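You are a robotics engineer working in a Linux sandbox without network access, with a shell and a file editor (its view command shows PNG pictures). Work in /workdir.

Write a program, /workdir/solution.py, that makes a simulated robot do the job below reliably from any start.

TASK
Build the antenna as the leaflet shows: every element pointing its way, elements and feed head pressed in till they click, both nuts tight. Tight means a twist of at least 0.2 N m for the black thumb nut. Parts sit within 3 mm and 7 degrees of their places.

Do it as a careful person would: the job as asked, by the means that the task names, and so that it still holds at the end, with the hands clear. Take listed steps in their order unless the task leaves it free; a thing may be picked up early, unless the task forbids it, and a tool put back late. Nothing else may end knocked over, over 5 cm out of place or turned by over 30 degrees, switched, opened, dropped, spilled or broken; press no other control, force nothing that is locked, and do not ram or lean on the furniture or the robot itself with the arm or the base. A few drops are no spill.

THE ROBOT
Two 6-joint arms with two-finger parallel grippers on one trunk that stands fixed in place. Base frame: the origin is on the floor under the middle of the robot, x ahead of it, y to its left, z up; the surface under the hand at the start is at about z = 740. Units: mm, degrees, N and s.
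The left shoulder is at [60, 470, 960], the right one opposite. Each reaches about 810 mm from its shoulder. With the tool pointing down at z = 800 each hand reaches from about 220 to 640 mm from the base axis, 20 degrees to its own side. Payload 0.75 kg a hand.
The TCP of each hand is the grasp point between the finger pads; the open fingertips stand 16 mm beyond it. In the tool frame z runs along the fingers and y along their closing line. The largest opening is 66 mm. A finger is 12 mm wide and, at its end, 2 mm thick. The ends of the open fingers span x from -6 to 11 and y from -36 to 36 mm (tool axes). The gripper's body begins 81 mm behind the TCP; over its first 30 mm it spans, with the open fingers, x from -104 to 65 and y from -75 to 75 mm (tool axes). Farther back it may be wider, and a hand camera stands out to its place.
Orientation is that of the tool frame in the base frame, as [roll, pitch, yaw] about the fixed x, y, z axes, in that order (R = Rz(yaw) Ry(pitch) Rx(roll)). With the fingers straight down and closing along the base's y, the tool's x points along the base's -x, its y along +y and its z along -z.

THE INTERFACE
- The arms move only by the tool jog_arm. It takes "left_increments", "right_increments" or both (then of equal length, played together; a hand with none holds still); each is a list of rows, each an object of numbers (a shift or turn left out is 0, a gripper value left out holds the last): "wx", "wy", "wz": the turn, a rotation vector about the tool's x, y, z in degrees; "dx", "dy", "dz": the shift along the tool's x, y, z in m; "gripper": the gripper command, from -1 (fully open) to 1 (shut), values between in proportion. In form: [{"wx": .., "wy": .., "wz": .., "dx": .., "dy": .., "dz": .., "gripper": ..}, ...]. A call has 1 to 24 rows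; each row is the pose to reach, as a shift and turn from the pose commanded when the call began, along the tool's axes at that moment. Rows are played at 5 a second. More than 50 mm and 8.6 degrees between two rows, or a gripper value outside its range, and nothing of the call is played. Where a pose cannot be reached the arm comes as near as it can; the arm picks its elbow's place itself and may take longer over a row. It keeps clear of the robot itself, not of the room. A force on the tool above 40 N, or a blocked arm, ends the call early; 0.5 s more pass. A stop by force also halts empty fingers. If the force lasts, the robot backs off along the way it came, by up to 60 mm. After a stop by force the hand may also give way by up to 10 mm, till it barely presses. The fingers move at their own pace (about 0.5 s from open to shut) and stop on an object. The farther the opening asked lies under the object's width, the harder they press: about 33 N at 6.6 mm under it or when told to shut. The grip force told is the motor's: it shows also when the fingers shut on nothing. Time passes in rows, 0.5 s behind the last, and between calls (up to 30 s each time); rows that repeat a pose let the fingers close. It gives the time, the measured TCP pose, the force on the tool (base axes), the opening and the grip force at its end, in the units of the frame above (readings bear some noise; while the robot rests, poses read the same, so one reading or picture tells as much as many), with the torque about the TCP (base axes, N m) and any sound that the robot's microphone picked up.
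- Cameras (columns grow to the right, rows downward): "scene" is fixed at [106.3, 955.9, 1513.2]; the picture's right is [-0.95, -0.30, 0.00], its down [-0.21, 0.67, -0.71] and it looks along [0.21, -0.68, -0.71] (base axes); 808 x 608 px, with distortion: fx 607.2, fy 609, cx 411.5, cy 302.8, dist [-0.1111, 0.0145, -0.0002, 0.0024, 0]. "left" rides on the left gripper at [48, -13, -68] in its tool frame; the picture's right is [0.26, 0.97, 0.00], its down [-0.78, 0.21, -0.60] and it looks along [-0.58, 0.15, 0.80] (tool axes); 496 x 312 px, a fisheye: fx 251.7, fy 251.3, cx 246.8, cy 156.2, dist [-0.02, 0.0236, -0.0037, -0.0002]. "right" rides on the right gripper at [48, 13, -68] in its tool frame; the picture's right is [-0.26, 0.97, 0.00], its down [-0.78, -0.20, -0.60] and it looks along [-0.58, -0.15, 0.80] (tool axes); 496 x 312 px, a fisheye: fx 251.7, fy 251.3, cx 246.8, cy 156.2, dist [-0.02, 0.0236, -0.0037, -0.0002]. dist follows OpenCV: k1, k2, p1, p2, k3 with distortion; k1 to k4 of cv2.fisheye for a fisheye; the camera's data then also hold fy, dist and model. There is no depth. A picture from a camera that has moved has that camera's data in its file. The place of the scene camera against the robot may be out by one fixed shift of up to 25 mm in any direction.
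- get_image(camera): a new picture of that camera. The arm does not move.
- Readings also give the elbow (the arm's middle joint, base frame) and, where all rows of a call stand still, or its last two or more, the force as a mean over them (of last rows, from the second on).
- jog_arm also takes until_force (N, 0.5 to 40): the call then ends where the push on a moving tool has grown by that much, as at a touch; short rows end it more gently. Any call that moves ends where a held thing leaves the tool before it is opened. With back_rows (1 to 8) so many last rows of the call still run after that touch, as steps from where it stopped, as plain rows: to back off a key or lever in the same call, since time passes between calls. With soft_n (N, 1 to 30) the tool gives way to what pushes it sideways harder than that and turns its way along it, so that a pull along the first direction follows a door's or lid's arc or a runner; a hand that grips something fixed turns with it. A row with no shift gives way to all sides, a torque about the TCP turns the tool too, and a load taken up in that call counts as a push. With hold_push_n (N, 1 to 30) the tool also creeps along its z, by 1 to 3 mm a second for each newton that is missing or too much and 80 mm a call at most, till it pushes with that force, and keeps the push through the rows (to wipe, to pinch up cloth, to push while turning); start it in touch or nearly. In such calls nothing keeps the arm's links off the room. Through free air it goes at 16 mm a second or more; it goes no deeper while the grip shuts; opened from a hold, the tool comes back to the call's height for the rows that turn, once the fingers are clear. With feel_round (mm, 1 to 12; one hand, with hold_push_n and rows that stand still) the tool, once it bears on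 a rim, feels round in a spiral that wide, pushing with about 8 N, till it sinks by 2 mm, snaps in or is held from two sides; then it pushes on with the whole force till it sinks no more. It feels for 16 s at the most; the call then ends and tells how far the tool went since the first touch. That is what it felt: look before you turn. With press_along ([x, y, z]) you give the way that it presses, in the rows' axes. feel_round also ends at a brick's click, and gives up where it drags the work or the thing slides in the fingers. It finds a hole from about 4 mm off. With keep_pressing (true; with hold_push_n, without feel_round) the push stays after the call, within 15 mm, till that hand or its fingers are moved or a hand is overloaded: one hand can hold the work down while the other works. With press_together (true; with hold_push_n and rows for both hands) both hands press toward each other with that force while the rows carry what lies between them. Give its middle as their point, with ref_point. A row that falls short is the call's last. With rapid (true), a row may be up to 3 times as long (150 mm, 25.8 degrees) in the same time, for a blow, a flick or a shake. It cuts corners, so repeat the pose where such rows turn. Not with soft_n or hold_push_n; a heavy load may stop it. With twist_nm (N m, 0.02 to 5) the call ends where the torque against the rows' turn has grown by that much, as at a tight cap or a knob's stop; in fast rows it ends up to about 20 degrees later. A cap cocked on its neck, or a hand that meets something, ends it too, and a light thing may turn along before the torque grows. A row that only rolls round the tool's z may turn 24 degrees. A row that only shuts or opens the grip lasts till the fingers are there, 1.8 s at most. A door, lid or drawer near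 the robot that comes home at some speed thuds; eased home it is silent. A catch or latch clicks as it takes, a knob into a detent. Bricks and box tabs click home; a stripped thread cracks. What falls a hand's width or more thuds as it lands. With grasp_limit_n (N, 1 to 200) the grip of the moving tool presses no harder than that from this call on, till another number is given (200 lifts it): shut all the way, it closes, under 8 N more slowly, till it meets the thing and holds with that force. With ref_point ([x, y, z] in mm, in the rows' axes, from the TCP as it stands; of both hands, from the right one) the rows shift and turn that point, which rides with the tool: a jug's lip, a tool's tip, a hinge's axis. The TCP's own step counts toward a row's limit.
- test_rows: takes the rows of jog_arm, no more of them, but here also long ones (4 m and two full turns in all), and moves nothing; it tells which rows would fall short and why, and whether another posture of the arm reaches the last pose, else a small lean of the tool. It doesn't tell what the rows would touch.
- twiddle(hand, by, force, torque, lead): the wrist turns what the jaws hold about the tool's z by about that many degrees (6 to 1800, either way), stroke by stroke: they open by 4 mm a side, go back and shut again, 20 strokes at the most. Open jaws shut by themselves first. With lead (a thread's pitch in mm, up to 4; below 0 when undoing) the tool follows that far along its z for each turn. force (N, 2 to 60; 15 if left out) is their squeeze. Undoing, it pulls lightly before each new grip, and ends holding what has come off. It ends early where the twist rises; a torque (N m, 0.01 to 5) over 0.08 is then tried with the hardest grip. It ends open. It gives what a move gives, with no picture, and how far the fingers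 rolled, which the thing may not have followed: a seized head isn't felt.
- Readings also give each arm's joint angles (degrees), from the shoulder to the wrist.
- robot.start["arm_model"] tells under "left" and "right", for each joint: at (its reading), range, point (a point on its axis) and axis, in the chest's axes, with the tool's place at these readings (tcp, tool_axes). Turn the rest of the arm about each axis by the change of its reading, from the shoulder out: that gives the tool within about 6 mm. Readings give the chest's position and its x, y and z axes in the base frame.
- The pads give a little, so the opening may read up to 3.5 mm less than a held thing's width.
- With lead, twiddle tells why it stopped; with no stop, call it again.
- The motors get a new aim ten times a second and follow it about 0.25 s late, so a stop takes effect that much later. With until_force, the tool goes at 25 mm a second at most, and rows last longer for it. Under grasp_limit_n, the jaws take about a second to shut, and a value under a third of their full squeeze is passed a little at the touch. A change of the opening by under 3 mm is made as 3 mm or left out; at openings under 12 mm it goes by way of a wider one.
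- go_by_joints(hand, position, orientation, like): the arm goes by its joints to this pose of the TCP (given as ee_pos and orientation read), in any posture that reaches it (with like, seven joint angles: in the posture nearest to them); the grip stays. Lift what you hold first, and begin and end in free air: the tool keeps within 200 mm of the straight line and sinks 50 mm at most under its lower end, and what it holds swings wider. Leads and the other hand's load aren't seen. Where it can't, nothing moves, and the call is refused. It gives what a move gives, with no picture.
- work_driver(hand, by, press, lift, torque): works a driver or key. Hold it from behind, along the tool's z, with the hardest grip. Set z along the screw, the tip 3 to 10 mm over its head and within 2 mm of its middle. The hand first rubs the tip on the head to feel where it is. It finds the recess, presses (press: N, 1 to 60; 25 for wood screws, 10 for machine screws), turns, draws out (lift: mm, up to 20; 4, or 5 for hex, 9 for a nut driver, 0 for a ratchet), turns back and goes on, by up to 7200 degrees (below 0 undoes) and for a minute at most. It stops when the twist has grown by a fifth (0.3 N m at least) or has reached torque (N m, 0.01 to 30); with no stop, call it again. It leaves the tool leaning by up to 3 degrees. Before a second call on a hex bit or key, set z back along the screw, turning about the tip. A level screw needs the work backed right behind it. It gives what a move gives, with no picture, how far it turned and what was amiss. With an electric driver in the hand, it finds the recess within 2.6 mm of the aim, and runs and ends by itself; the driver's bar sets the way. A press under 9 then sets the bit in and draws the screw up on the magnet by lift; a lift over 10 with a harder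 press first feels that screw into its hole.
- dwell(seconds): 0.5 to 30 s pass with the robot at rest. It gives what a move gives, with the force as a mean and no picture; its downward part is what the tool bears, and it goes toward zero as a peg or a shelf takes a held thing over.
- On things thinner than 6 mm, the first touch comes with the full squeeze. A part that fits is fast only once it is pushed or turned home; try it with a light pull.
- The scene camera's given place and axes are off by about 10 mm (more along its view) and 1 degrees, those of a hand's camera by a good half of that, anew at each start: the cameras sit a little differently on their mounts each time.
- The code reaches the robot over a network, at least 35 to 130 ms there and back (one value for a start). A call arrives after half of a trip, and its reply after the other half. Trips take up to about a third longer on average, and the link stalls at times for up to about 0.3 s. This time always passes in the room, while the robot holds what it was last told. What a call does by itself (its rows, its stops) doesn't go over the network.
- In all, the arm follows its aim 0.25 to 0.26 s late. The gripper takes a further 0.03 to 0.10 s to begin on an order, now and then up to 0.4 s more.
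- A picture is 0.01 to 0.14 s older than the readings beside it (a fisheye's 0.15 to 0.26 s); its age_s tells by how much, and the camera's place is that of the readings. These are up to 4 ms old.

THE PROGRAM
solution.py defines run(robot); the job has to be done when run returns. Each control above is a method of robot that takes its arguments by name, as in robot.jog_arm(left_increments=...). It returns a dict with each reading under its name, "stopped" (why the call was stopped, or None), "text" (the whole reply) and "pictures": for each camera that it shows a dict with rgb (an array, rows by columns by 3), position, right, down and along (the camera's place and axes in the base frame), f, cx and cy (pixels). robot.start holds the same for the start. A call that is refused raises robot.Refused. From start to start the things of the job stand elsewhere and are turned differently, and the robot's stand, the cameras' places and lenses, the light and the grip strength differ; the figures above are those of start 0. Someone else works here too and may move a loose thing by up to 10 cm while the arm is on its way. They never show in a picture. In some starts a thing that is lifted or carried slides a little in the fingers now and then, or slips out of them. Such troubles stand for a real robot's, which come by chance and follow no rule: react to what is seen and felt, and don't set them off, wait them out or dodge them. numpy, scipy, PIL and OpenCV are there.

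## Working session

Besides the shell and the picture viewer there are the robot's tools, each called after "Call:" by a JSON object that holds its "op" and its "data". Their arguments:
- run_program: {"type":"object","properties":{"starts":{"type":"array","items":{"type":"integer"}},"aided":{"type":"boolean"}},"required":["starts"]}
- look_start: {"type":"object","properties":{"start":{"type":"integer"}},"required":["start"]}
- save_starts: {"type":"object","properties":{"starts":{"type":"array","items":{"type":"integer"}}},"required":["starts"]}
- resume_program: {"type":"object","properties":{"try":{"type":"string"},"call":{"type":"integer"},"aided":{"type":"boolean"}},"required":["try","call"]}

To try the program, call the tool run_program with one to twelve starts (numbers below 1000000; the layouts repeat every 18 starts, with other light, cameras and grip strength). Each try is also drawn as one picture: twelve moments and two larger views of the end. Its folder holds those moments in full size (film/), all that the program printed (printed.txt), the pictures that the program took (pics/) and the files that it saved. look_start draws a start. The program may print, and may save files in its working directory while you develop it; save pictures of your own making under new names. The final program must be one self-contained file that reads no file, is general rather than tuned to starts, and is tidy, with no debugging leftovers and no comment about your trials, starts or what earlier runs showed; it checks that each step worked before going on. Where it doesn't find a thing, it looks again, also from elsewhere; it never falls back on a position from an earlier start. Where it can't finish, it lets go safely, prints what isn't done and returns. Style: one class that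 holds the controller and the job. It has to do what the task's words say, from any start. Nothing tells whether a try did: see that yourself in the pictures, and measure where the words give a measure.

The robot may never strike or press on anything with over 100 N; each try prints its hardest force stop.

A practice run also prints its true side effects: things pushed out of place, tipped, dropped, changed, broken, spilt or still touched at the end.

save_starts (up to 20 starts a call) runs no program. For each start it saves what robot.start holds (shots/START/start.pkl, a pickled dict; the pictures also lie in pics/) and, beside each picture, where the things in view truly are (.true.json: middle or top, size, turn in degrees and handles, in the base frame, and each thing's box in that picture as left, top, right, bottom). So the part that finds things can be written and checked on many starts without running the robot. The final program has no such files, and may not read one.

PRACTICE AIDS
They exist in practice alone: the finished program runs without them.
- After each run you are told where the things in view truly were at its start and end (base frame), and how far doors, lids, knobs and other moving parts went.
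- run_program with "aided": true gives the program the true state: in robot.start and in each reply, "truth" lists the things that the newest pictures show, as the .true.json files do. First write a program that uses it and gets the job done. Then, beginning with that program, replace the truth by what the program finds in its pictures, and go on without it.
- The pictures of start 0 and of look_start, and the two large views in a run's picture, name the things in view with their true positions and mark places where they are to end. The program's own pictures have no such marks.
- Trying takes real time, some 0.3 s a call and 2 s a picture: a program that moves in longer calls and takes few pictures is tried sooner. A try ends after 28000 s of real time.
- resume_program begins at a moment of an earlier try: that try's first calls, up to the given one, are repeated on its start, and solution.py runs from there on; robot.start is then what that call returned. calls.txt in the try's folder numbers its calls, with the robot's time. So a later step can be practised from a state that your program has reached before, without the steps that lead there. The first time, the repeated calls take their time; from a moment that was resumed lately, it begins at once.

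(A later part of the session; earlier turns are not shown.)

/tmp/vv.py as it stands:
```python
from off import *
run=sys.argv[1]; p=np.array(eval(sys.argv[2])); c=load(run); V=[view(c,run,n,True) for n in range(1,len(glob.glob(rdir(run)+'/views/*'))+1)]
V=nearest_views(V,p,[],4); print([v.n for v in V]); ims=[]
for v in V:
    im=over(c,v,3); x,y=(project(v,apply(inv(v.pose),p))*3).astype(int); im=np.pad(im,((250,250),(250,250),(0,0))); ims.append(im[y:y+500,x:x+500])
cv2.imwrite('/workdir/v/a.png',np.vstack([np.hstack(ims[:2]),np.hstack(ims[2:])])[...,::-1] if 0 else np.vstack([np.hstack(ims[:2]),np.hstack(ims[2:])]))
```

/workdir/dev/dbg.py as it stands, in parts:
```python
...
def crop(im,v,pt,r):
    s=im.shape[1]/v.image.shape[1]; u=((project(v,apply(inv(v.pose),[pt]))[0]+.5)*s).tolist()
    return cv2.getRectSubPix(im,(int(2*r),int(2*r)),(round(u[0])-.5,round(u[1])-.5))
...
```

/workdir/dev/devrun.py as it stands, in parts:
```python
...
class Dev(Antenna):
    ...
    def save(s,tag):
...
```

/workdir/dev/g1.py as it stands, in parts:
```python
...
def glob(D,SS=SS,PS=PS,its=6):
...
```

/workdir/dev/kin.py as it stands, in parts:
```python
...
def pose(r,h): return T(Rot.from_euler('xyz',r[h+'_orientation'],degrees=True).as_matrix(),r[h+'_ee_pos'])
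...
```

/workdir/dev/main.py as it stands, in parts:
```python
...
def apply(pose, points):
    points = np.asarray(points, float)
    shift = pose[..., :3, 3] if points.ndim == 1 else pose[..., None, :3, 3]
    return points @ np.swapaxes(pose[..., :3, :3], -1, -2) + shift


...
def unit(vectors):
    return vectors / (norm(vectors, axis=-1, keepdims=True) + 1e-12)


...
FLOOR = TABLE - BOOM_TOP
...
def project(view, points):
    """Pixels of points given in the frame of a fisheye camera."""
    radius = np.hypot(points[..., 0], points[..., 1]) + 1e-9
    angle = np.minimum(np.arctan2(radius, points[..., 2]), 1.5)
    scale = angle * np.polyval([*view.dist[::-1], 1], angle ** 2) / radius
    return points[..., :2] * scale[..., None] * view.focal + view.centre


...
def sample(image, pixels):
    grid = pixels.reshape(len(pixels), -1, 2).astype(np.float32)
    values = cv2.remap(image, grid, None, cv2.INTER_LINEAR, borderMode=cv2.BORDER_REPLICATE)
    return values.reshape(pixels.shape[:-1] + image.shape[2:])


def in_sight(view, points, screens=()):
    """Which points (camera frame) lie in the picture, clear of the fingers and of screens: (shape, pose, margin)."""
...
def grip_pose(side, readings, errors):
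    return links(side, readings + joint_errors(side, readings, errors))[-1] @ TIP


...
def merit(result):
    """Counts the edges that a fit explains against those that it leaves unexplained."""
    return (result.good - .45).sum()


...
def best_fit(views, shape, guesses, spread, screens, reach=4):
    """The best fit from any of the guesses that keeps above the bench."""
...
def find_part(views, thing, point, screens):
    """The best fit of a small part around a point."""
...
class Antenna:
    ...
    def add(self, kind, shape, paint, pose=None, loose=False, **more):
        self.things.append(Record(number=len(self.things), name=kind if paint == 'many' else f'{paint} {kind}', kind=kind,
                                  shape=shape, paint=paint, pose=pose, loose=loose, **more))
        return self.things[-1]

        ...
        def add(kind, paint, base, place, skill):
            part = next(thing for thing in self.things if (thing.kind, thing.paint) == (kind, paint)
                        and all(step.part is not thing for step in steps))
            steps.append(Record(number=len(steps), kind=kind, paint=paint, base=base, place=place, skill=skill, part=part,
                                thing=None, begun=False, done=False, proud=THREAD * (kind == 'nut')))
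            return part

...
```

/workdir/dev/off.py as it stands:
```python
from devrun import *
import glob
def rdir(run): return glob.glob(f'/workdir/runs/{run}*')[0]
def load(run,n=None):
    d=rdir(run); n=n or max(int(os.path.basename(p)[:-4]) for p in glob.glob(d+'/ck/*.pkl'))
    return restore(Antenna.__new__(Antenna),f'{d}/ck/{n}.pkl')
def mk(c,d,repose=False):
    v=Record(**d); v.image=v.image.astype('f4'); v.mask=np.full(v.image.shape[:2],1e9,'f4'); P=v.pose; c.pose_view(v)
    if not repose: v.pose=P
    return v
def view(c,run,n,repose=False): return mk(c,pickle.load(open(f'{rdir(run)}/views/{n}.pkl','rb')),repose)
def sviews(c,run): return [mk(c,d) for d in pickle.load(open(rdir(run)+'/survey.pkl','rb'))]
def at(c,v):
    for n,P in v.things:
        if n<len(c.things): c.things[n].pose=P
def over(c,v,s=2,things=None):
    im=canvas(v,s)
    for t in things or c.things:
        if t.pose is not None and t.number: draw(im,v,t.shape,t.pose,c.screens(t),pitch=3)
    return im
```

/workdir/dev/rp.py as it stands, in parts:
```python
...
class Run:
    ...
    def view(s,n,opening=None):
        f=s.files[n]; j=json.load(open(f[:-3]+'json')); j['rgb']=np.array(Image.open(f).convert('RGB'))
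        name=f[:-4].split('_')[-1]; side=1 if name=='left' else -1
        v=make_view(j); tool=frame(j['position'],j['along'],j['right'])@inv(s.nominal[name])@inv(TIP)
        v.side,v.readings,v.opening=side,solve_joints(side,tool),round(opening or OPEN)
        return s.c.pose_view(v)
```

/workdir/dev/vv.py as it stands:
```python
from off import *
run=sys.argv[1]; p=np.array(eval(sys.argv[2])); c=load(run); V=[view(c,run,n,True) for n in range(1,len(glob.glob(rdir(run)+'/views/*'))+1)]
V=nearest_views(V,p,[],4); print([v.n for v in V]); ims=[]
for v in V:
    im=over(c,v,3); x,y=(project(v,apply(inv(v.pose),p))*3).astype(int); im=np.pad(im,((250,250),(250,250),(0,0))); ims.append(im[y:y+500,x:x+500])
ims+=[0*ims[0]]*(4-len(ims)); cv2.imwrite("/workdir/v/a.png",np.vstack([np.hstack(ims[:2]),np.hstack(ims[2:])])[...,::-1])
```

Call:
{"op": "run_program", "data": {"starts": [145,146,147,148,150,151,152,153,155,156,157,162]}}

```text
start 145: the program ran to its end; ended at 2416 s after 1249 calls; force stops 0; side effects: none; picture: runs/051_start145/film.png
truly, at the start (base frame, mm): upper boom middle [253.0, 264.0, 758.0], turned -94.0 degrees; red antenna element middle [391.0, 365.0, 747.0], turned 81.0 degrees; red antenna element middle [580.0, 53.0, 747.0], turned 6.0 degrees; orange antenna element middle [545.0, 524.0, 747.0], turned 91.0 degrees; orange antenna element middle [514.0, 143.0, 747.0], turned 86.0 degrees; yellow antenna element middle [410.0, 787.0, 747.0], turned 161.0 degrees; yellow antenna element middle [611.0, -137.0, 747.0], turned -28.0 degrees; green antenna element middle [353.0, 501.0, 747.0], turned 13.0 degrees; green antenna element middle [343.0, 64.0, 747.0], turned 154.0 degrees; blue antenna element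 middle [705.0, 652.0, 747.0], turned 109.0 degrees; blue antenna element middle [275.0, -145.0, 747.0], turned -9.0 degrees; purple antenna element middle [604.0, 679.0, 748.0], turned -140.0 degrees; purple antenna element middle [587.0, 163.0, 748.0], turned -160.0 degrees; brass spacer middle [590.0, 421.0, 750.0], turned -57.0 degrees; white spacer middle [570.0, 342.0, 750.0], turned 159.0 degrees; black thumb nut middle [440.0, 87.0, 748.0], turned -77.0 degrees
truly, at the end (base frame, mm): upper boom middle [450.0, 290.0, 840.0], turned -90.0 degrees; red antenna element middle [520.0, 426.0, 812.0], turned -89.0 degrees; red antenna element middle [380.0, 425.0, 852.0], turned 90.0 degrees; orange antenna element middle [508.0, 368.0, 852.0], turned -90.0 degrees; orange antenna element middle [392.0, 367.0, 812.0], turned 91.0 degrees; yellow antenna element middle [498.0, 317.0, 812.0], turned -90.0 degrees; yellow antenna element middle [403.0, 317.0, 852.0], turned 90.0 degrees; green antenna element middle [411.0, 271.0, 812.0], turned 90.0 degrees; green antenna element middle [489.0, 270.0, 852.0], turned -90.0 degrees; blue antenna element middle [482.0, 229.0, 812.0], turned -90.0 degrees; blue antenna element middle [419.0, 229.0, 852.0], turned 90.0 degrees; purple antenna element middle [476.0, 188.0, 852.0], turned -91.0 degrees; purple antenna element middle [425.0, 189.0, 812.0], turned 90.0 degrees; brass spacer middle [450.0, 464.0, 820.0], turned 178.0 degrees; black thumb nut middle [450.0, 464.0, 858.0], turned 27.0 degrees; black thumb nut middle [450.0, 152.0, 858.0], turned -110.0 degrees
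The antenna is built.

start 146: the program ran to its end; ended at 2537 s after 1302 calls; force stops 2, the hardest at 40 N; side effects: none; picture: runs/051_start146/film.png
truly, at the start (base frame, mm): upper boom middle [426.0, 198.0, 758.0], turned 177.0 degrees; red antenna element middle [668.0, 585.0, 747.0], turned 72.0 degrees; red antenna element middle [311.0, -206.0, 747.0], turned -179.0 degrees; orange antenna element middle [397.0, 458.0, 761.0], turned 90.0 degrees; orange antenna element middle [331.0, -19.0, 761.0], turned 83.0 degrees; yellow antenna element middle [472.0, 348.0, 752.0], turned 86.0 degrees; yellow antenna element middle [569.0, 76.0, 747.0], turned -155.0 degrees; green antenna element middle [389.0, 684.0, 747.0], turned 67.0 degrees; green antenna element middle [328.0, -303.0, 747.0], turned -12.0 degrees; blue antenna element middle [594.0, 281.0, 747.0], turned -99.0 degrees; blue antenna element middle [580.0, -35.0, 747.0], turned -128.0 degrees; purple antenna element middle [602.0, 408.0, 748.0], turned -56.0 degrees; purple antenna element middle [648.0, -148.0, 748.0], turned -24.0 degrees; brass spacer middle [384.0, 513.0, 750.0], turned 78.0 degrees; white spacer middle [283.0, 338.0, 750.0], turned -104.0 degrees; black thumb nut middle [576.0, -236.0, 748.0], turned 167.0 degrees
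truly, at the end (base frame, mm): upper boom middle [450.0, 190.0, 840.0], turned -90.0 degrees; red antenna element middle [520.0, 325.0, 812.0], turned -90.0 degrees; red antenna element middle [380.0, 325.0, 852.0], turned 90.0 degrees; orange antenna element middle [392.0, 268.0, 812.0], turned 90.0 degrees; orange antenna element middle [508.0, 267.0, 852.0], turned -90.0 degrees; yellow antenna element middle [403.0, 216.0, 852.0], turned 91.0 degrees; yellow antenna element middle [498.0, 217.0, 812.0], turned -90.0 degrees; green antenna element middle [411.0, 171.0, 812.0], turned 90.0 degrees; green antenna element middle [489.0, 171.0, 852.0], turned -90.0 degrees; blue antenna element middle [482.0, 129.0, 812.0], turned -90.0 degrees; blue antenna element middle [419.0, 129.0, 852.0], turned 90.0 degrees; purple antenna element middle [425.0, 90.0, 812.0], turned 88.0 degrees; purple antenna element middle [476.0, 89.0, 852.0], turned -90.0 degrees; white spacer middle [450.0, 52.0, 820.0], turned 32.0 degrees; black thumb nut middle [450.0, 52.0, 858.0], turned -162.0 degrees; black thumb nut middle [450.0, 364.0, 858.0], turned -53.0 degrees
the left arm was stopped: stopped in row 9 (left hand): the held thing left the tool; the commanded pose is now the measured one
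the yellow element slipped out of the left hand
the white feed head did not snap in
The antenna is built.

start 147: the program ran to its end; ended at 2641 s after 1333 calls; force stops 0; side effects: none; picture: runs/051_start147/film.png
truly, at the start (base frame, mm): upper boom middle [296.0, 211.0, 750.0], turned 90.0 degrees; red antenna element middle [511.0, 422.0, 747.0], turned -18.0 degrees; red antenna element middle [585.0, -113.0, 747.0], turned -13.0 degrees; orange antenna element middle [388.0, 221.0, 751.0], turned 108.0 degrees; orange antenna element middle [318.0, -284.0, 747.0], turned -78.0 degrees; yellow antenna element middle [575.0, 238.0, 747.0], turned -55.0 degrees; yellow antenna element middle [547.0, 29.0, 747.0], turned 156.0 degrees; green antenna element middle [282.0, 645.0, 747.0], turned 171.0 degrees; green antenna element middle [637.0, -243.0, 747.0], turned 168.0 degrees; blue antenna element middle [567.0, 576.0, 747.0], turned -100.0 degrees; blue antenna element middle [269.0, -24.0, 753.0], turned 103.0 degrees; purple antenna element middle [333.0, 468.0, 761.0], turned -119.0 degrees; purple antenna element middle [336.0, -151.0, 748.0], turned -163.0 degrees; brass spacer middle [327.0, 229.0, 750.0], turned -158.0 degrees; white spacer middle [643.0, 504.0, 750.0], turned 16.0 degrees; black thumb nut middle [227.0, 32.0, 748.0], turned -136.0 degrees
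truly, at the end (base frame, mm): upper boom middle [450.0, 190.0, 840.0], turned -90.0 degrees; red antenna element middle [521.0, 325.0, 812.0], turned -90.0 degrees; red antenna element middle [379.0, 325.0, 852.0], turned 90.0 degrees; orange antenna element middle [392.0, 268.0, 812.0], turned 90.0 degrees; orange antenna element middle [508.0, 269.0, 852.0], turned -90.0 degrees; yellow antenna element middle [498.0, 217.0, 812.0], turned -90.0 degrees; yellow antenna element middle [403.0, 217.0, 852.0], turned 90.0 degrees; green antenna element middle [411.0, 171.0, 812.0], turned 90.0 degrees; green antenna element middle [489.0, 172.0, 852.0], turned -90.0 degrees; blue antenna element middle [419.0, 130.0, 852.0], turned 90.0 degrees; blue antenna element middle [481.0, 129.0, 812.0], turned -90.0 degrees; purple antenna element middle [476.0, 89.0, 852.0], turned -90.0 degrees; purple antenna element middle [425.0, 89.0, 812.0], turned 90.0 degrees; brass spacer middle [450.0, 364.0, 820.0], turned 33.0 degrees; white spacer middle [450.0, 52.0, 820.0], turned -76.0 degrees; black thumb nut middle [450.0, 364.0, 858.0], turned 116.0 degrees
the left arm cannot reach that far
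The antenna is built.

start 148: the program ran to its end; ended at 2630 s after 1330 calls; force stops 0; side effects: none; picture: runs/051_start148/film.png
truly, at the start (base frame, mm): upper boom middle [249.0, 164.0, 758.0], turned -88.0 degrees; red antenna element middle [432.0, 412.0, 747.0], turned -177.0 degrees; red antenna element middle [468.0, -253.0, 747.0], turned 164.0 degrees; orange antenna element middle [653.0, 560.0, 747.0], turned -106.0 degrees; orange antenna element middle [569.0, -106.0, 747.0], turned -24.0 degrees; yellow antenna element middle [589.0, 279.0, 747.0], turned 49.0 degrees; yellow antenna element middle [513.0, -175.0, 761.0], turned -90.0 degrees; green antenna element middle [551.0, 510.0, 747.0], turned -70.0 degrees; green antenna element middle [577.0, 80.0, 747.0], turned 50.0 degrees; blue antenna element middle [334.0, 548.0, 747.0], turned -67.0 degrees; blue antenna element middle [393.0, -5.0, 747.0], turned 72.0 degrees; purple antenna element middle [413.0, 659.0, 748.0], turned -153.0 degrees; purple antenna element middle [327.0, -178.0, 748.0], turned 76.0 degrees; brass spacer middle [200.0, 458.0, 750.0], turned -90.0 degrees; white spacer middle [351.0, 219.0, 750.0], turned 168.0 degrees; black thumb nut middle [296.0, -23.0, 748.0], turned -79.0 degrees
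truly, at the end (base frame, mm): upper boom middle [450.0, 190.0, 840.0], turned -90.0 degrees; red antenna element middle [520.0, 326.0, 812.0], turned -89.0 degrees; red antenna element middle [380.0, 325.0, 852.0], turned 90.0 degrees; orange antenna element middle [392.0, 268.0, 812.0], turned 90.0 degrees; orange antenna element middle [508.0, 268.0, 852.0], turned -90.0 degrees; yellow antenna element middle [497.0, 217.0, 812.0], turned -90.0 degrees; yellow antenna element middle [403.0, 217.0, 852.0], turned 90.0 degrees; green antenna element middle [489.0, 170.0, 852.0], turned -90.0 degrees; green antenna element middle [411.0, 171.0, 812.0], turned 90.0 degrees; blue antenna element middle [419.0, 128.0, 852.0], turned 91.0 degrees; blue antenna element middle [482.0, 129.0, 812.0], turned -90.0 degrees; purple antenna element middle [424.0, 89.0, 812.0], turned 90.0 degrees; purple antenna element middle [476.0, 89.0, 852.0], turned -90.0 degrees; black thumb nut middle [450.0, 364.0, 858.0], turned 140.0 degrees; black thumb nut middle [450.0, 52.0, 858.0], turned -103.0 degrees; feed head middle [450.0, 12.0, 856.0], turned -91.0 degrees
the right arm was stopped: stopped in row 7 (right hand): the held thing left the tool; the commanded pose is now the measured one
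the blue element slipped out of the right hand
The antenna is built.

start 150: the program ran to its end; ended at 2951 s after 1389 calls; force stops 0; side effects: none; picture: runs/051_start150/film.png
truly, at the start (base frame, mm): upper boom middle [239.0, 223.0, 758.0], turned -86.0 degrees; red antenna element middle [363.0, 594.0, 747.0], turned 86.0 degrees; red antenna element middle [622.0, -69.0, 760.0], turned -90.0 degrees; orange antenna element middle [397.0, 205.0, 747.0], turned 92.0 degrees; orange antenna element middle [581.0, 185.0, 747.0], turned -59.0 degrees; yellow antenna element middle [562.0, 372.0, 747.0], turned 40.0 degrees; yellow antenna element middle [341.0, -144.0, 751.0], turned -78.0 degrees; green antenna element middle [335.0, 233.0, 747.0], turned -111.0 degrees; green antenna element middle [407.0, 81.0, 752.0], turned 133.0 degrees; blue antenna element middle [593.0, 492.0, 747.0], turned -95.0 degrees; blue antenna element middle [482.0, 101.0, 752.0], turned 0.0 degrees; purple antenna element middle [276.0, 620.0, 748.0], turned 97.0 degrees; purple antenna element middle [590.0, 30.0, 748.0], turned -113.0 degrees; brass spacer middle [324.0, 381.0, 750.0], turned 89.0 degrees; white spacer middle [306.0, 446.0, 750.0], turned 37.0 degrees; black thumb nut middle [423.0, -97.0, 748.0], turned -23.0 degrees
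truly, at the end (base frame, mm): upper boom middle [450.0, 190.0, 840.0], turned -90.0 degrees; red antenna element middle [520.0, 325.0, 812.0], turned -90.0 degrees; red antenna element middle [379.0, 326.0, 852.0], turned 90.0 degrees; orange antenna element middle [392.0, 268.0, 812.0], turned 90.0 degrees; orange antenna element middle [508.0, 268.0, 852.0], turned -90.0 degrees; yellow antenna element middle [498.0, 217.0, 812.0], turned -90.0 degrees; yellow antenna element middle [402.0, 218.0, 852.0], turned 90.0 degrees; green antenna element middle [489.0, 171.0, 852.0], turned -90.0 degrees; green antenna element middle [411.0, 171.0, 812.0], turned 90.0 degrees; blue antenna element middle [418.0, 130.0, 852.0], turned 90.0 degrees; blue antenna element middle [481.0, 129.0, 812.0], turned -90.0 degrees; purple antenna element middle [475.0, 89.0, 852.0], turned -90.0 degrees; purple antenna element middle [424.0, 89.0, 812.0], turned 90.0 degrees; brass spacer middle [450.0, 364.0, 820.0], turned 31.0 degrees; white spacer middle [449.0, 52.0, 820.0], turned 66.0 degrees; black thumb nut middle [450.0, 52.0, 858.0], turned -100.0 degrees
the black nut did not go on
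The antenna is built.

start 151: the program ran to its end; ended at 2310 s after 1218 calls; force stops 0; side effects: none; picture: runs/051_start151/film.png
truly, at the start (base frame, mm): upper boom middle [230.0, 69.0, 758.0], turned -90.0 degrees; red antenna element middle [536.0, 475.0, 760.0], turned -90.0 degrees; red antenna element middle [520.0, -77.0, 747.0], turned -177.0 degrees; orange antenna element middle [336.0, 251.0, 747.0], turned -48.0 degrees; orange antenna element middle [573.0, 129.0, 747.0], turned 99.0 degrees; yellow antenna element middle [513.0, 425.0, 761.0], turned -90.0 degrees; yellow antenna element middle [356.0, -107.0, 747.0], turned -180.0 degrees; green antenna element middle [546.0, 287.0, 747.0], turned 93.0 degrees; green antenna element middle [478.0, -250.0, 762.0], turned -88.0 degrees; blue antenna element middle [462.0, 564.0, 747.0], turned -14.0 degrees; blue antenna element middle [557.0, -200.0, 747.0], turned -175.0 degrees; purple antenna element middle [362.0, 553.0, 748.0], turned 53.0 degrees; purple antenna element middle [576.0, -141.0, 748.0], turned 3.0 degrees; brass spacer middle [230.0, 415.0, 750.0], turned -76.0 degrees; white spacer middle [327.0, 414.0, 758.0], turned 115.0 degrees; black thumb nut middle [370.0, 68.0, 748.0], turned -106.0 degrees
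truly, at the end (base frame, mm): upper boom middle [450.0, 90.0, 840.0], turned -90.0 degrees; red antenna element middle [380.0, 225.0, 852.0], turned 90.0 degrees; red antenna element middle [520.0, 225.0, 812.0], turned -90.0 degrees; orange antenna element middle [392.0, 168.0, 812.0], turned 90.0 degrees; orange antenna element middle [508.0, 169.0, 852.0], turned -90.0 degrees; yellow antenna element middle [497.0, 118.0, 812.0], turned -89.0 degrees; yellow antenna element middle [402.0, 117.0, 852.0], turned 90.0 degrees; green antenna element middle [411.0, 71.0, 812.0], turned 90.0 degrees; green antenna element middle [489.0, 72.0, 852.0], turned -90.0 degrees; blue antenna element middle [482.0, 29.0, 812.0], turned -90.0 degrees; blue antenna element middle [418.0, 30.0, 852.0], turned 90.0 degrees; purple antenna element middle [425.0, -11.0, 812.0], turned 89.0 degrees; purple antenna element middle [475.0, -10.0, 852.0], turned -90.0 degrees; brass spacer middle [450.0, 264.0, 820.0], turned -166.0 degrees; white spacer middle [450.0, -48.0, 820.0], turned 160.0 degrees; black thumb nut middle [450.0, 264.0, 858.0], turned -145.0 degrees
the green element did not go into its hole
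the left arm was stopped: stopped in row 6 (left hand): the held thing left the tool; the commanded pose is now the measured one
the blue element slipped out of the left hand
The antenna is built.

start 152: the program ran to its end; ended at 3059 s after 1598 calls; force stops 2, the hardest at 40 N; side effects: none; picture: runs/051_start152/film.png
truly, at the start (base frame, mm): upper boom middle [300.0, 120.0, 758.0], turned -90.0 degrees; red antenna element middle [431.0, 576.0, 747.0], turned -6.0 degrees; red antenna element middle [586.0, -125.0, 760.0], turned -90.0 degrees; orange antenna element middle [382.0, 127.0, 747.0], turned -88.0 degrees; orange antenna element middle [381.0, -311.0, 747.0], turned -95.0 degrees; yellow antenna element middle [385.0, 245.0, 747.0], turned -124.0 degrees; yellow antenna element middle [521.0, -310.0, 747.0], turned -46.0 degrees; green antenna element middle [570.0, 626.0, 747.0], turned 48.0 degrees; green antenna element middle [609.0, 144.0, 747.0], turned 46.0 degrees; blue antenna element middle [407.0, 436.0, 747.0], turned 57.0 degrees; purple antenna element middle [608.0, 250.0, 748.0], turned 133.0 degrees; purple antenna element middle [657.0, -263.0, 748.0], turned 52.0 degrees; brass spacer middle [344.0, 342.0, 750.0], turned -19.0 degrees; white spacer middle [446.0, 75.0, 750.0], turned 130.0 degrees; black thumb nut middle [638.0, -72.0, 748.0], turned -29.0 degrees; black thumb nut middle [394.0, -56.0, 748.0], turned 46.0 degrees
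truly, at the end (base frame, mm): upper boom middle [500.0, 140.0, 840.0], turned -90.0 degrees; red antenna element middle [429.0, 275.0, 852.0], turned 91.0 degrees; red antenna element middle [571.0, 275.0, 812.0], turned -90.0 degrees; orange antenna element middle [442.0, 218.0, 812.0], turned 90.0 degrees; orange antenna element middle [558.0, 219.0, 852.0], turned -90.0 degrees; yellow antenna element middle [547.0, 168.0, 812.0], turned -89.0 degrees; yellow antenna element middle [452.0, 167.0, 852.0], turned 90.0 degrees; green antenna element middle [539.0, 121.0, 852.0], turned -90.0 degrees; green antenna element middle [461.0, 121.0, 812.0], turned 90.0 degrees; blue antenna element middle [468.0, 79.0, 852.0], turned 90.0 degrees; blue antenna element middle [531.0, 79.0, 812.0], turned -90.0 degrees; purple antenna element middle [475.0, 39.0, 812.0], turned 90.0 degrees; purple antenna element middle [525.0, 39.0, 852.0], turned -90.0 degrees; white spacer middle [500.0, 2.0, 820.0], turned -126.0 degrees; black thumb nut middle [500.0, 2.0, 858.0], turned 13.0 degrees; feed head middle [244.0, 213.0, 751.0], turned 163.0 degrees
the left arm was stopped: stopped in row 2 (left hand): the force on the tool passed its limit at 40 N (the readings are from after the stop); the commanded pose is now the measured one
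the left arm was stopped: stopped in row 1 (left hand): the force on the tool passed its limit at 40 N (the readings are from after the stop); the commanded pose is now the measured one
the left hand missed the white feed head
the left hand missed the white feed head
the left hand missed the white feed head
the left hand missed the white feed head
the left hand missed the white feed head
the left hand missed the white feed head
the left hand missed the white feed head
the left hand missed the white feed head
the left hand missed the white feed head
the left hand missed the white feed head
the left hand missed the white feed head
the left hand missed the white feed head
Not done: white feed head

start 153: the program ran to its end; ended at 2439 s after 1260 calls; force stops 0; side effects: none; picture: runs/051_start153/film.png
truly, at the start (base frame, mm): upper boom middle [264.0, 294.0, 758.0], turned -92.0 degrees; red antenna element middle [586.0, 722.0, 747.0], turned 48.0 degrees; red antenna element middle [559.0, 15.0, 760.0], turned -91.0 degrees; orange antenna element middle [421.0, 796.0, 747.0], turned -166.0 degrees; orange antenna element middle [390.0, 18.0, 761.0], turned 89.0 degrees; yellow antenna element middle [364.0, 474.0, 747.0], turned -153.0 degrees; yellow antenna element middle [565.0, -103.0, 747.0], turned 86.0 degrees; green antenna element middle [541.0, 478.0, 747.0], turned 141.0 degrees; green antenna element middle [542.0, 103.0, 747.0], turned 141.0 degrees; blue antenna element middle [559.0, 269.0, 747.0], turned -154.0 degrees; blue antenna element middle [401.0, 258.0, 751.0], turned -142.0 degrees; purple antenna element middle [324.0, 718.0, 748.0], turned 96.0 degrees; purple antenna element middle [384.0, -118.0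, 748.0], turned -78.0 degrees; brass spacer middle [314.0, 572.0, 750.0], turned 146.0 degrees; white spacer middle [361.0, 332.0, 750.0], turned 177.0 degrees; black thumb nut middle [258.0, -48.0, 756.0], turned -177.0 degrees
truly, at the end (base frame, mm): upper boom middle [450.0, 290.0, 840.0], turned -90.0 degrees; red antenna element middle [520.0, 425.0, 812.0], turned -90.0 degrees; red antenna element middle [380.0, 426.0, 852.0], turned 89.0 degrees; orange antenna element middle [392.0, 368.0, 811.0], turned 90.0 degrees; orange antenna element middle [508.0, 368.0, 852.0], turned -90.0 degrees; yellow antenna element middle [497.0, 317.0, 812.0], turned -90.0 degrees; yellow antenna element middle [403.0, 318.0, 852.0], turned 89.0 degrees; green antenna element middle [489.0, 271.0, 852.0], turned -90.0 degrees; green antenna element middle [411.0, 271.0, 812.0], turned 90.0 degrees; blue antenna element middle [419.0, 229.0, 852.0], turned 91.0 degrees; blue antenna element middle [482.0, 229.0, 812.0], turned -90.0 degrees; purple antenna element middle [424.0, 189.0, 812.0], turned 90.0 degrees; purple antenna element middle [476.0, 189.0, 852.0], turned -90.0 degrees; brass spacer middle [450.0, 464.0, 820.0], turned 145.0 degrees; white spacer middle [450.0, 152.0, 820.0], turned 175.0 degrees; black thumb nut middle [450.0, 152.0, 858.0], turned -20.0 degrees
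the white feed head cannot be brought to its place
The antenna is built.

start 155: the program ran to its end; ended at 2645 s after 1290 calls; force stops 0; side effects: none; picture: runs/051_start155/film.png
truly, at the start (base frame, mm): upper boom middle [244.0, 66.0, 758.0], turned -86.0 degrees; red antenna element middle [535.0, 490.0, 760.0], turned -92.0 degrees; red antenna element middle [390.0, 116.0, 747.0], turned 75.0 degrees; orange antenna element middle [571.0, 152.0, 747.0], turned -133.0 degrees; orange antenna element middle [354.0, -259.0, 747.0], turned -83.0 degrees; yellow antenna element middle [332.0, 203.0, 747.0], turned 52.0 degrees; yellow antenna element middle [516.0, -14.0, 751.0], turned -51.0 degrees; green antenna element middle [424.0, 590.0, 747.0], turned 9.0 degrees; green antenna element middle [645.0, -140.0, 747.0], turned 160.0 degrees; blue antenna element middle [579.0, 324.0, 747.0], turned 115.0 degrees; blue antenna element middle [230.0, -208.0, 752.0], turned 31.0 degrees; purple antenna element middle [482.0, 311.0, 748.0], turned 175.0 degrees; purple antenna element middle [547.0, -237.0, 748.0], turned -24.0 degrees; brass spacer middle [403.0, 295.0, 750.0], turned 31.0 degrees; white spacer middle [512.0, 583.0, 750.0], turned 3.0 degrees; black thumb nut middle [551.0, -331.0, 748.0], turned 16.0 degrees
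truly, at the end (base frame, mm): upper boom middle [450.0, 90.0, 840.0], turned -90.0 degrees; red antenna element middle [380.0, 225.0, 852.0], turned 90.0 degrees; red antenna element middle [521.0, 225.0, 812.0], turned -90.0 degrees; orange antenna element middle [392.0, 168.0, 812.0], turned 90.0 degrees; orange antenna element middle [508.0, 167.0, 852.0], turned -91.0 degrees; yellow antenna element middle [403.0, 117.0, 852.0], turned 90.0 degrees; yellow antenna element middle [497.0, 117.0, 812.0], turned -90.0 degrees; green antenna element middle [411.0, 71.0, 812.0], turned 90.0 degrees; green antenna element middle [489.0, 71.0, 852.0], turned -90.0 degrees; blue antenna element middle [419.0, 29.0, 852.0], turned 90.0 degrees; blue antenna element middle [482.0, 29.0, 812.0], turned -90.0 degrees; purple antenna element middle [425.0, -11.0, 812.0], turned 90.0 degrees; purple antenna element middle [476.0, -11.0, 852.0], turned -90.0 degrees; brass spacer middle [450.0, 264.0, 820.0], turned 49.0 degrees; white spacer middle [450.0, -48.0, 820.0], turned 1.0 degrees; black thumb nut middle [450.0, -48.0, 858.0], turned -93.0 degrees
the purple element did not go into its hole
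the right hand missed the white feed head
The antenna is built.

start 156: the program ran to its end; ended at 2636 s after 1285 calls; force stops 0; side effects: none; picture: runs/051_start156/film.png
truly, at the start (base frame, mm): upper boom middle [252.0, 279.0, 758.0], turned -90.0 degrees; red antenna element middle [558.0, 624.0, 747.0], turned 41.0 degrees; red antenna element middle [427.0, 275.0, 750.0], turned -67.0 degrees; orange antenna element middle [455.0, 791.0, 747.0], turned 60.0 degrees; orange antenna element middle [490.0, 86.0, 761.0], turned 92.0 degrees; yellow antenna element middle [407.0, 521.0, 747.0], turned -178.0 degrees; yellow antenna element middle [407.0, 178.0, 752.0], turned 122.0 degrees; green antenna element middle [541.0, 366.0, 747.0], turned -12.0 degrees; green antenna element middle [289.0, -130.0, 747.0], turned 71.0 degrees; blue antenna element middle [546.0, 469.0, 747.0], turned -34.0 degrees; blue antenna element middle [577.0, 178.0, 747.0], turned -95.0 degrees; purple antenna element middle [334.0, 630.0, 748.0], turned -61.0 degrees; purple antenna element middle [330.0, 6.0, 748.0], turned 68.0 degrees; brass spacer middle [288.0, 713.0, 750.0], turned 58.0 degrees; white spacer middle [211.0, 415.0, 750.0], turned 100.0 degrees; black thumb nut middle [656.0, -87.0, 748.0], turned -142.0 degrees
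truly, at the end (base frame, mm): upper boom middle [450.0, 290.0, 840.0], turned -90.0 degrees; red antenna element middle [521.0, 425.0, 812.0], turned -90.0 degrees; red antenna element middle [380.0, 425.0, 852.0], turned 90.0 degrees; orange antenna element middle [508.0, 368.0, 852.0], turned -90.0 degrees; orange antenna element middle [392.0, 368.0, 812.0], turned 90.0 degrees; yellow antenna element middle [403.0, 317.0, 852.0], turned 90.0 degrees; yellow antenna element middle [498.0, 317.0, 812.0], turned -90.0 degrees; green antenna element middle [411.0, 271.0, 812.0], turned 90.0 degrees; green antenna element middle [489.0, 271.0, 852.0], turned -89.0 degrees; blue antenna element middle [419.0, 229.0, 852.0], turned 90.0 degrees; blue antenna element middle [481.0, 228.0, 812.0], turned -91.0 degrees; purple antenna element middle [425.0, 189.0, 812.0], turned 90.0 degrees; purple antenna element middle [476.0, 189.0, 852.0], turned -90.0 degrees; white spacer middle [450.0, 152.0, 820.0], turned -166.0 degrees; black thumb nut middle [450.0, 464.0, 858.0], turned 61.0 degrees; black thumb nut middle [450.0, 152.0, 858.0], turned 19.0 degrees
the left arm finds no free way
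the left arm was stopped: stopped in row 23 (left hand): the held thing left the tool; the commanded pose is now the measured one
the red element slipped out of the left hand
The antenna is built.

start 157: the program ran to its end; ended at 3014 s after 1645 calls; force stops 0; side effects: none; picture: runs/051_start157/film.png
truly, at the start (base frame, mm): upper boom middle [319.0, 347.0, 758.0], turned -91.0 degrees; red antenna element middle [544.0, 471.0, 747.0], turned -68.0 degrees; red antenna element middle [623.0, 73.0, 760.0], turned -102.0 degrees; orange antenna element middle [596.0, 644.0, 747.0], turned 82.0 degrees; orange antenna element middle [624.0, -89.0, 747.0], turned 175.0 degrees; yellow antenna element middle [414.0, 420.0, 747.0], turned -109.0 degrees; yellow antenna element middle [579.0, -20.0, 761.0], turned -102.0 degrees; green antenna element middle [283.0, 778.0, 747.0], turned 105.0 degrees; green antenna element middle [600.0, 211.0, 747.0], turned 160.0 degrees; blue antenna element middle [402.0, 543.0, 747.0], turned 33.0 degrees; blue antenna element middle [575.0, 319.0, 747.0], turned 86.0 degrees; purple antenna element middle [378.0, 776.0, 748.0], turned -37.0 degrees; purple antenna element middle [567.0, 157.0, 748.0], turned 178.0 degrees; brass spacer middle [400.0, 630.0, 750.0], turned 104.0 degrees; white spacer middle [244.0, 356.0, 750.0], turned -178.0 degrees; black thumb nut middle [339.0, 96.0, 749.0], turned -150.0 degrees
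truly, at the end (base frame, mm): upper boom middle [500.0, 340.0, 840.0], turned -90.0 degrees; red antenna element middle [571.0, 475.0, 812.0], turned -90.0 degrees; red antenna element middle [430.0, 475.0, 852.0], turned 90.0 degrees; orange antenna element middle [442.0, 418.0, 812.0], turned 90.0 degrees; orange antenna element middle [558.0, 418.0, 852.0], turned -90.0 degrees; yellow antenna element middle [548.0, 367.0, 812.0], turned -90.0 degrees; yellow antenna element middle [453.0, 367.0, 852.0], turned 90.0 degrees; green antenna element middle [539.0, 321.0, 852.0], turned -90.0 degrees; green antenna element middle [461.0, 321.0, 812.0], turned 90.0 degrees; blue antenna element middle [469.0, 279.0, 852.0], turned 90.0 degrees; blue antenna element middle [531.0, 279.0, 812.0], turned -90.0 degrees; purple antenna element middle [526.0, 239.0, 852.0], turned -90.0 degrees; purple antenna element middle [475.0, 239.0, 812.0], turned 90.0 degrees; brass spacer middle [500.0, 514.0, 820.0], turned 48.0 degrees; black thumb nut middle [500.0, 514.0, 858.0], turned 168.0 degrees; black thumb nut middle [500.0, 202.0, 858.0], turned 139.0 degrees
the left hand missed the white feed head
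the left hand missed the white feed head
the white feed head is not to be found
The antenna is built.

start 162: the program ran to its end; ended at 2509 s after 1311 calls; force stops 0; side effects: none; picture: runs/051_start162/film.png
truly, at the start (base frame, mm): upper boom middle [268.0, 174.0, 758.0], turned -90.0 degrees; red antenna element middle [568.0, 428.0, 747.0], turned 74.0 degrees; red antenna element middle [595.0, -278.0, 747.0], turned -4.0 degrees; orange antenna element middle [579.0, 236.0, 747.0], turned 180.0 degrees; orange antenna element middle [404.0, -77.0, 761.0], turned 89.0 degrees; yellow antenna element middle [206.0, 367.0, 747.0], turned -98.0 degrees; yellow antenna element middle [494.0, 118.0, 752.0], turned -75.0 degrees; green antenna element middle [369.0, 593.0, 747.0], turned -87.0 degrees; green antenna element middle [431.0, -7.0, 747.0], turned -158.0 degrees; blue antenna element middle [543.0, 315.0, 747.0], turned 141.0 degrees; blue antenna element middle [315.0, -173.0, 747.0], turned -91.0 degrees; purple antenna element middle [248.0, 598.0, 748.0], turned -170.0 degrees; purple antenna element middle [589.0, 21.0, 748.0], turned -87.0 degrees; brass spacer middle [258.0, 646.0, 750.0], turned -179.0 degrees; white spacer middle [352.0, 327.0, 750.0], turned 5.0 degrees; black thumb nut middle [260.0, -161.0, 756.0], turned 130.0 degrees
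truly, at the end (base frame, mm): upper boom middle [450.0, 190.0, 840.0], turned -90.0 degrees; red antenna element middle [521.0, 325.0, 812.0], turned -90.0 degrees; red antenna element middle [380.0, 325.0, 852.0], turned 90.0 degrees; orange antenna element middle [392.0, 268.0, 812.0], turned 90.0 degrees; orange antenna element middle [508.0, 268.0, 852.0], turned -90.0 degrees; yellow antenna element middle [403.0, 217.0, 852.0], turned 90.0 degrees; yellow antenna element middle [497.0, 217.0, 812.0], turned -90.0 degrees; green antenna element middle [489.0, 171.0, 852.0], turned -90.0 degrees; green antenna element middle [411.0, 171.0, 812.0], turned 90.0 degrees; blue antenna element middle [481.0, 129.0, 812.0], turned -89.0 degrees; blue antenna element middle [419.0, 128.0, 852.0], turned 91.0 degrees; purple antenna element middle [476.0, 89.0, 852.0], turned -90.0 degrees; purple antenna element middle [424.0, 89.0, 812.0], turned 90.0 degrees; brass spacer middle [450.0, 364.0, 820.0], turned 179.0 degrees; white spacer middle [450.0, 52.0, 820.0], turned 176.0 degrees; black thumb nut middle [450.0, 364.0, 858.0], turned 91.0 degrees
the orange element did not go into its hole
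The antenna is built.
```

Call:
{"op": "save_starts", "data": {"starts": [152,155,157,137,146]}}

```text
shots/152: start.pkl, pics/000_scene.true.json, pics/000_right.true.json, pics/000_left.true.json
shots/155: start.pkl, pics/000_scene.true.json, pics/000_right.true.json, pics/000_left.true.json
shots/157: start.pkl, pics/000_scene.true.json, pics/000_right.true.json, pics/000_left.true.json
shots/137: start.pkl, pics/000_scene.true.json, pics/000_right.true.json, pics/000_left.true.json
shots/146: start.pkl, pics/000_scene.true.json, pics/000_right.true.json, pics/000_left.true.json
```

```bash
cd /workdir; cp solution.py cache/solution_051.py; cp -r src cache/src_051; python3 - <<'EOF'
from PIL import Image, ImageDraw
import glob
r='runs/051_start152/pics/'
fs=sorted(glob.glob(r+'*.png'),key=lambda f:int(f.split('/')[-1].split('_')[0]))
fs=fs[-30:]; print([f.split('/')[-1][:-4] for f in fs])
fs=fs[:12]+fs[-6:]
M=Image.new('RGB',(240*6,220*3))
for i,f in enumerate(fs):
    im=Image.open(f).convert('RGB').crop((168,10,328,157)).resize((240,220),Image.BICUBIC); ImageDraw.Draw(im).text((4,4),f.split('/')[-1][:-4],fill=(255,255,0))
    M.paste(im,(240*(i%6),220*(i//6)))
M.save('v/feed152.png')
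EOF
```

```text
['1437_right', '1440_right', '1450_left', '1460_left', '1468_left', '1480_left', '1484_left', '1487_left', '1499_left', '1502_left', '1514_left', '1517_left', '1529_left', '1532_left', '1546_left', '1549_left', '1561_left', '1564_left', '1576_left', '1579_left', '1591_left', '1594_left', '1606_left', '1609_left', '1623_left', '1626_left', '1639_left', '1642_left', '1654_left', '1657_left']
```

View /workdir/v/feed152.png

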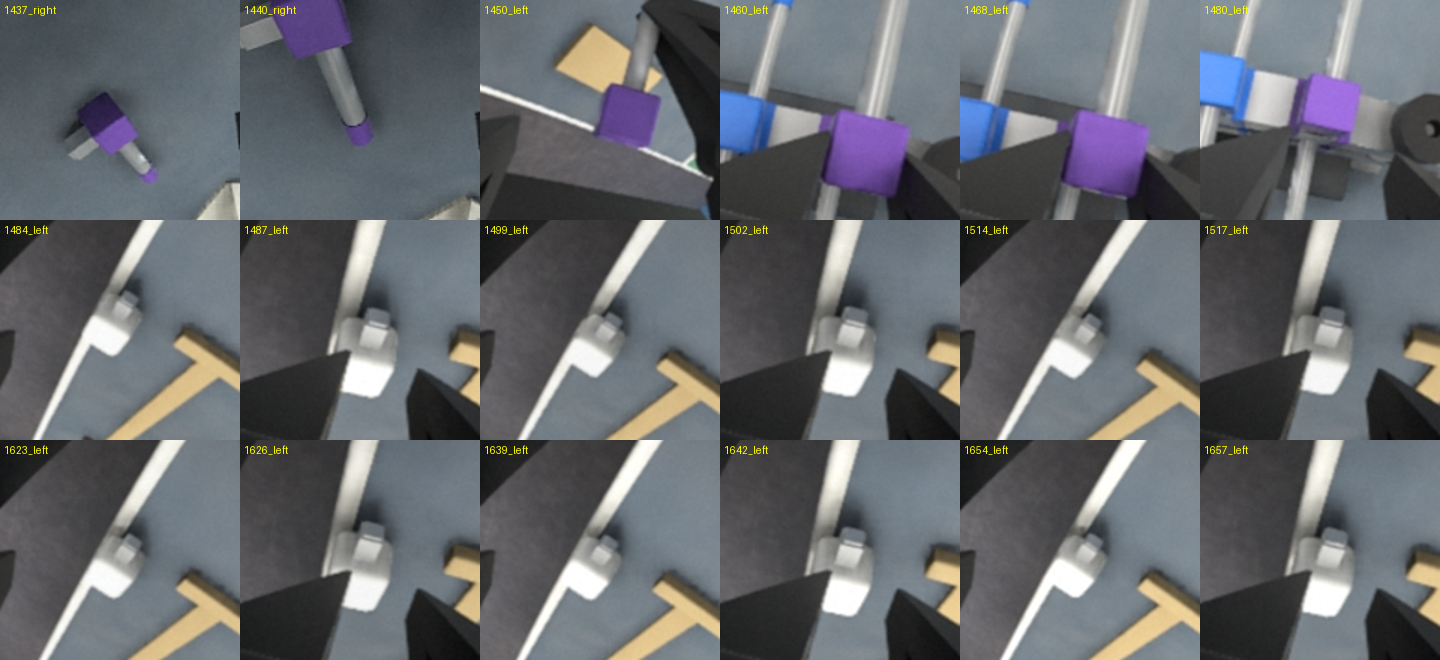

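```bash
cd /workdir/dev; export OMP_NUM_THREADS=1 OPENBLAS_NUM_THREADS=1; grep -n "^BENCH" main.py; python3 - <<'EOF'
import json,glob
for s in (152,155,157,137):
    seen=set()
    for f in glob.glob(f'/workdir/shots/{s}/pics/*.true.json'):
        d=json.load(open(f)); d=d if isinstance(d,list) else d.get('things',d)
        for t in d:
            if 'feed' in str(t.get('name',t)) and t['name'] not in seen: seen.add(t['name']); print(s,{k:v for k,v in t.items() if k not in('box',)})
EOF
cat > n5.py <<'EOF'
from rp import *
from vv import *
r=Run('051',152); c=r.c
fh=next(t for t in c.things if t.kind=='feed head')
print('boom',c.boom.pose[:3,3].round(1))
vs=[r.view(1499),r.view(1502,31)]
off=c.boom.pose[:3,3]-(500,314,810)
f=find_part(vs,fh,np.array([244,213,751.])+off,[]); print(f.score,f.count,f.pose.round(2))
for e in fh.alike:
    g=best_fit(vs,fh.shape,(f.pose@e)[None],[3,3,3,5,5,5],[],6); print(g.pose[:3,2].round(2),'%.2f/%d %.1f'%(g.score,g.count,merit(g)),g.pose[:3,3].round(1))
a=c.arms[0]; print('hand',grip_pose(1,vs[1].readings,a.errors).round(2))
ims=[np.array(Image.open(r.files[n]).convert('RGB').resize((744,468),Image.BICUBIC)) for n in (1499,1502)]
Image.fromarray(np.hstack(ims)).save('../v/feed152b.png')
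EOF
sed -i '/from vv/d' n5.py; python3 n5.py
```

```text
187:BENCH = ((-275, 260), (-730, 400))           # where things may lie, from the red end's stud
left 11 True
right 7 True
[15, 8] [506.6 311.8 810. ]
boom [506.6 311.8 810. ]
0.5775238947104513 122 [[ 1.0000e+00 -1.0000e-02 -5.0000e-02  2.4986e+02]
 [-4.0000e-02  2.6000e-01 -9.7000e-01  2.0721e+02]
 [ 2.0000e-02  9.7000e-01  2.5000e-01  7.5151e+02]
 [ 0.0000e+00  0.0000e+00  0.0000e+00  1.0000e+00]]
[-0.04 -0.96  0.26] 0.59/122 16.6 [249.9 206.9 751.3]
[ 0.04 -0.26 -0.96] 0.51/120 7.4 [249.9 207.1 751.2]
[-0.01  0.96 -0.26] 0.47/128 3.1 [250.  207.5 751.9]
[-0.01  0.26  0.97] 0.00/0 0.0 [249.9 207.2 751.5]
[ 1.   -0.02  0.02] 0.53/118 9.3 [249.6 207.8 752. ]
[-1.    0.   -0.01] 0.44/135 -1.0 [249.8 207.5 751.8]
hand [[ 3.0000e-02  1.0000e+00 -2.0000e-02  2.5204e+02]
 [ 8.7000e-01 -3.0000e-02 -5.0000e-01  2.4330e+02]
 [-5.0000e-01 -0.0000e+00 -8.7000e-01  7.8298e+02]
 [ 0.0000e+00  0.0000e+00  0.0000e+00  1.0000e+00]]
```

View /workdir/v/feed152b.png

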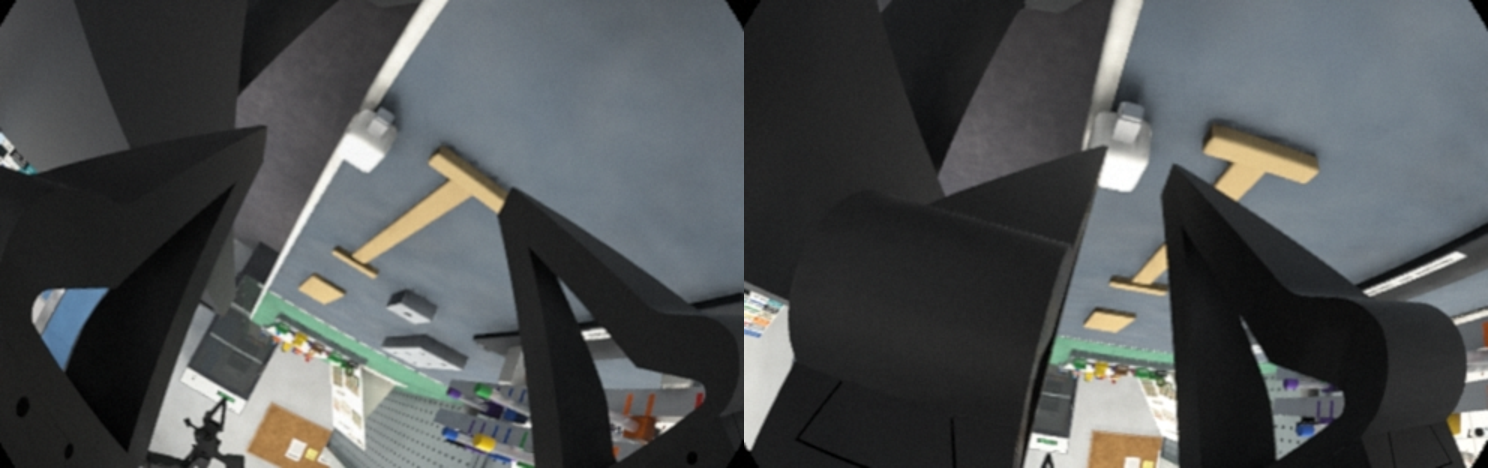

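```bash
cd /workdir/dev; export OMP_NUM_THREADS=1 OPENBLAS_NUM_THREADS=1; cat > n6.py <<'EOF'
from rp import *
for run,st,extra in (('051',152,[1499,1484]),('046',139,[]),('051',155,[])):
    r=Run(run,st); c=r.c
    vs=[r.view(n) for n in r.order[:32]+extra]
    vs=[v for v in vs if v.pose[2,3]<1150]
    for name,away in (('outer',-1),('inner',1)):
        best=[]
        for x in np.arange(-300,-250,1.):
            for z in np.arange(-2,20,1.):
                pts=apply(c.boom.pose,np.c_[np.full(30,x),np.linspace(-500,200,30),np.full(30,FLOOR+z)])
                tot=0;n=0
                for v in vs:
                    a=apply(inv(v.pose),pts); ok=in_sight(v,a)&(norm(a,axis=1)<420)&(a[:,2]>.5*norm(a,axis=1))
                    if ok.sum()<2: continue
                    p=project(v,a[ok]); q=project(v,apply(inv(v.pose),pts[ok]+[away,0,0])); d=unit(q-p)
                    ch=(sample(v.image,(p-d)[None])-sample(v.image,(p+d)[None]))[0].mean(1)
                    tot+=np.clip(ch,-60,60).sum(); n+=ok.sum()
                best.append((round(tot/max(n,1),1),x,z,n))
        print(st,name,[tuple(map(float,b)) for b in sorted(best)[::-1][:4]],flush=True)
EOF
timeout 550 python3 n6.py; grep -n "rim\|lip" main.py | grep -v "slip\|clip\|flip" | head -5
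```

```text
152 outer [(57.8, -269.0, -2.0, 64.0), (56.0, -269.0, -1.0, 64.0), (55.1, -268.0, -1.0, 66.0), (54.8, -268.0, 0.0, 64.0)]
152 inner [(52.2, -261.0, 0.0, 71.0), (52.0, -262.0, -1.0, 71.0), (51.9, -261.0, 1.0, 71.0), (51.7, -262.0, -2.0, 70.0)]
139 outer [(52.5, -270.0, -2.0, 61.0), (49.9, -269.0, -2.0, 61.0), (47.7, -269.0, -1.0, 61.0), (47.1, -271.0, -2.0, 61.0)]
139 inner [(49.4, -262.0, -1.0, 67.0), (48.1, -263.0, -2.0, 67.0), (47.7, -262.0, -2.0, 67.0), (46.2, -263.0, -1.0, 67.0)]
left 11 True
right 7 True
[15, 7] [451.7 260.3 810. ]
155 outer [(50.0, -269.0, -2.0, 68.0), (49.9, -268.0, -1.0, 69.0), (49.0, -268.0, 0.0, 70.0), (47.4, -269.0, -1.0, 68.0)]
155 inner [(50.7, -261.0, 2.0, 78.0), (50.6, -262.0, 1.0, 77.0), (50.2, -263.0, 0.0, 77.0), (50.0, -263.0, -1.0, 76.0)]
```

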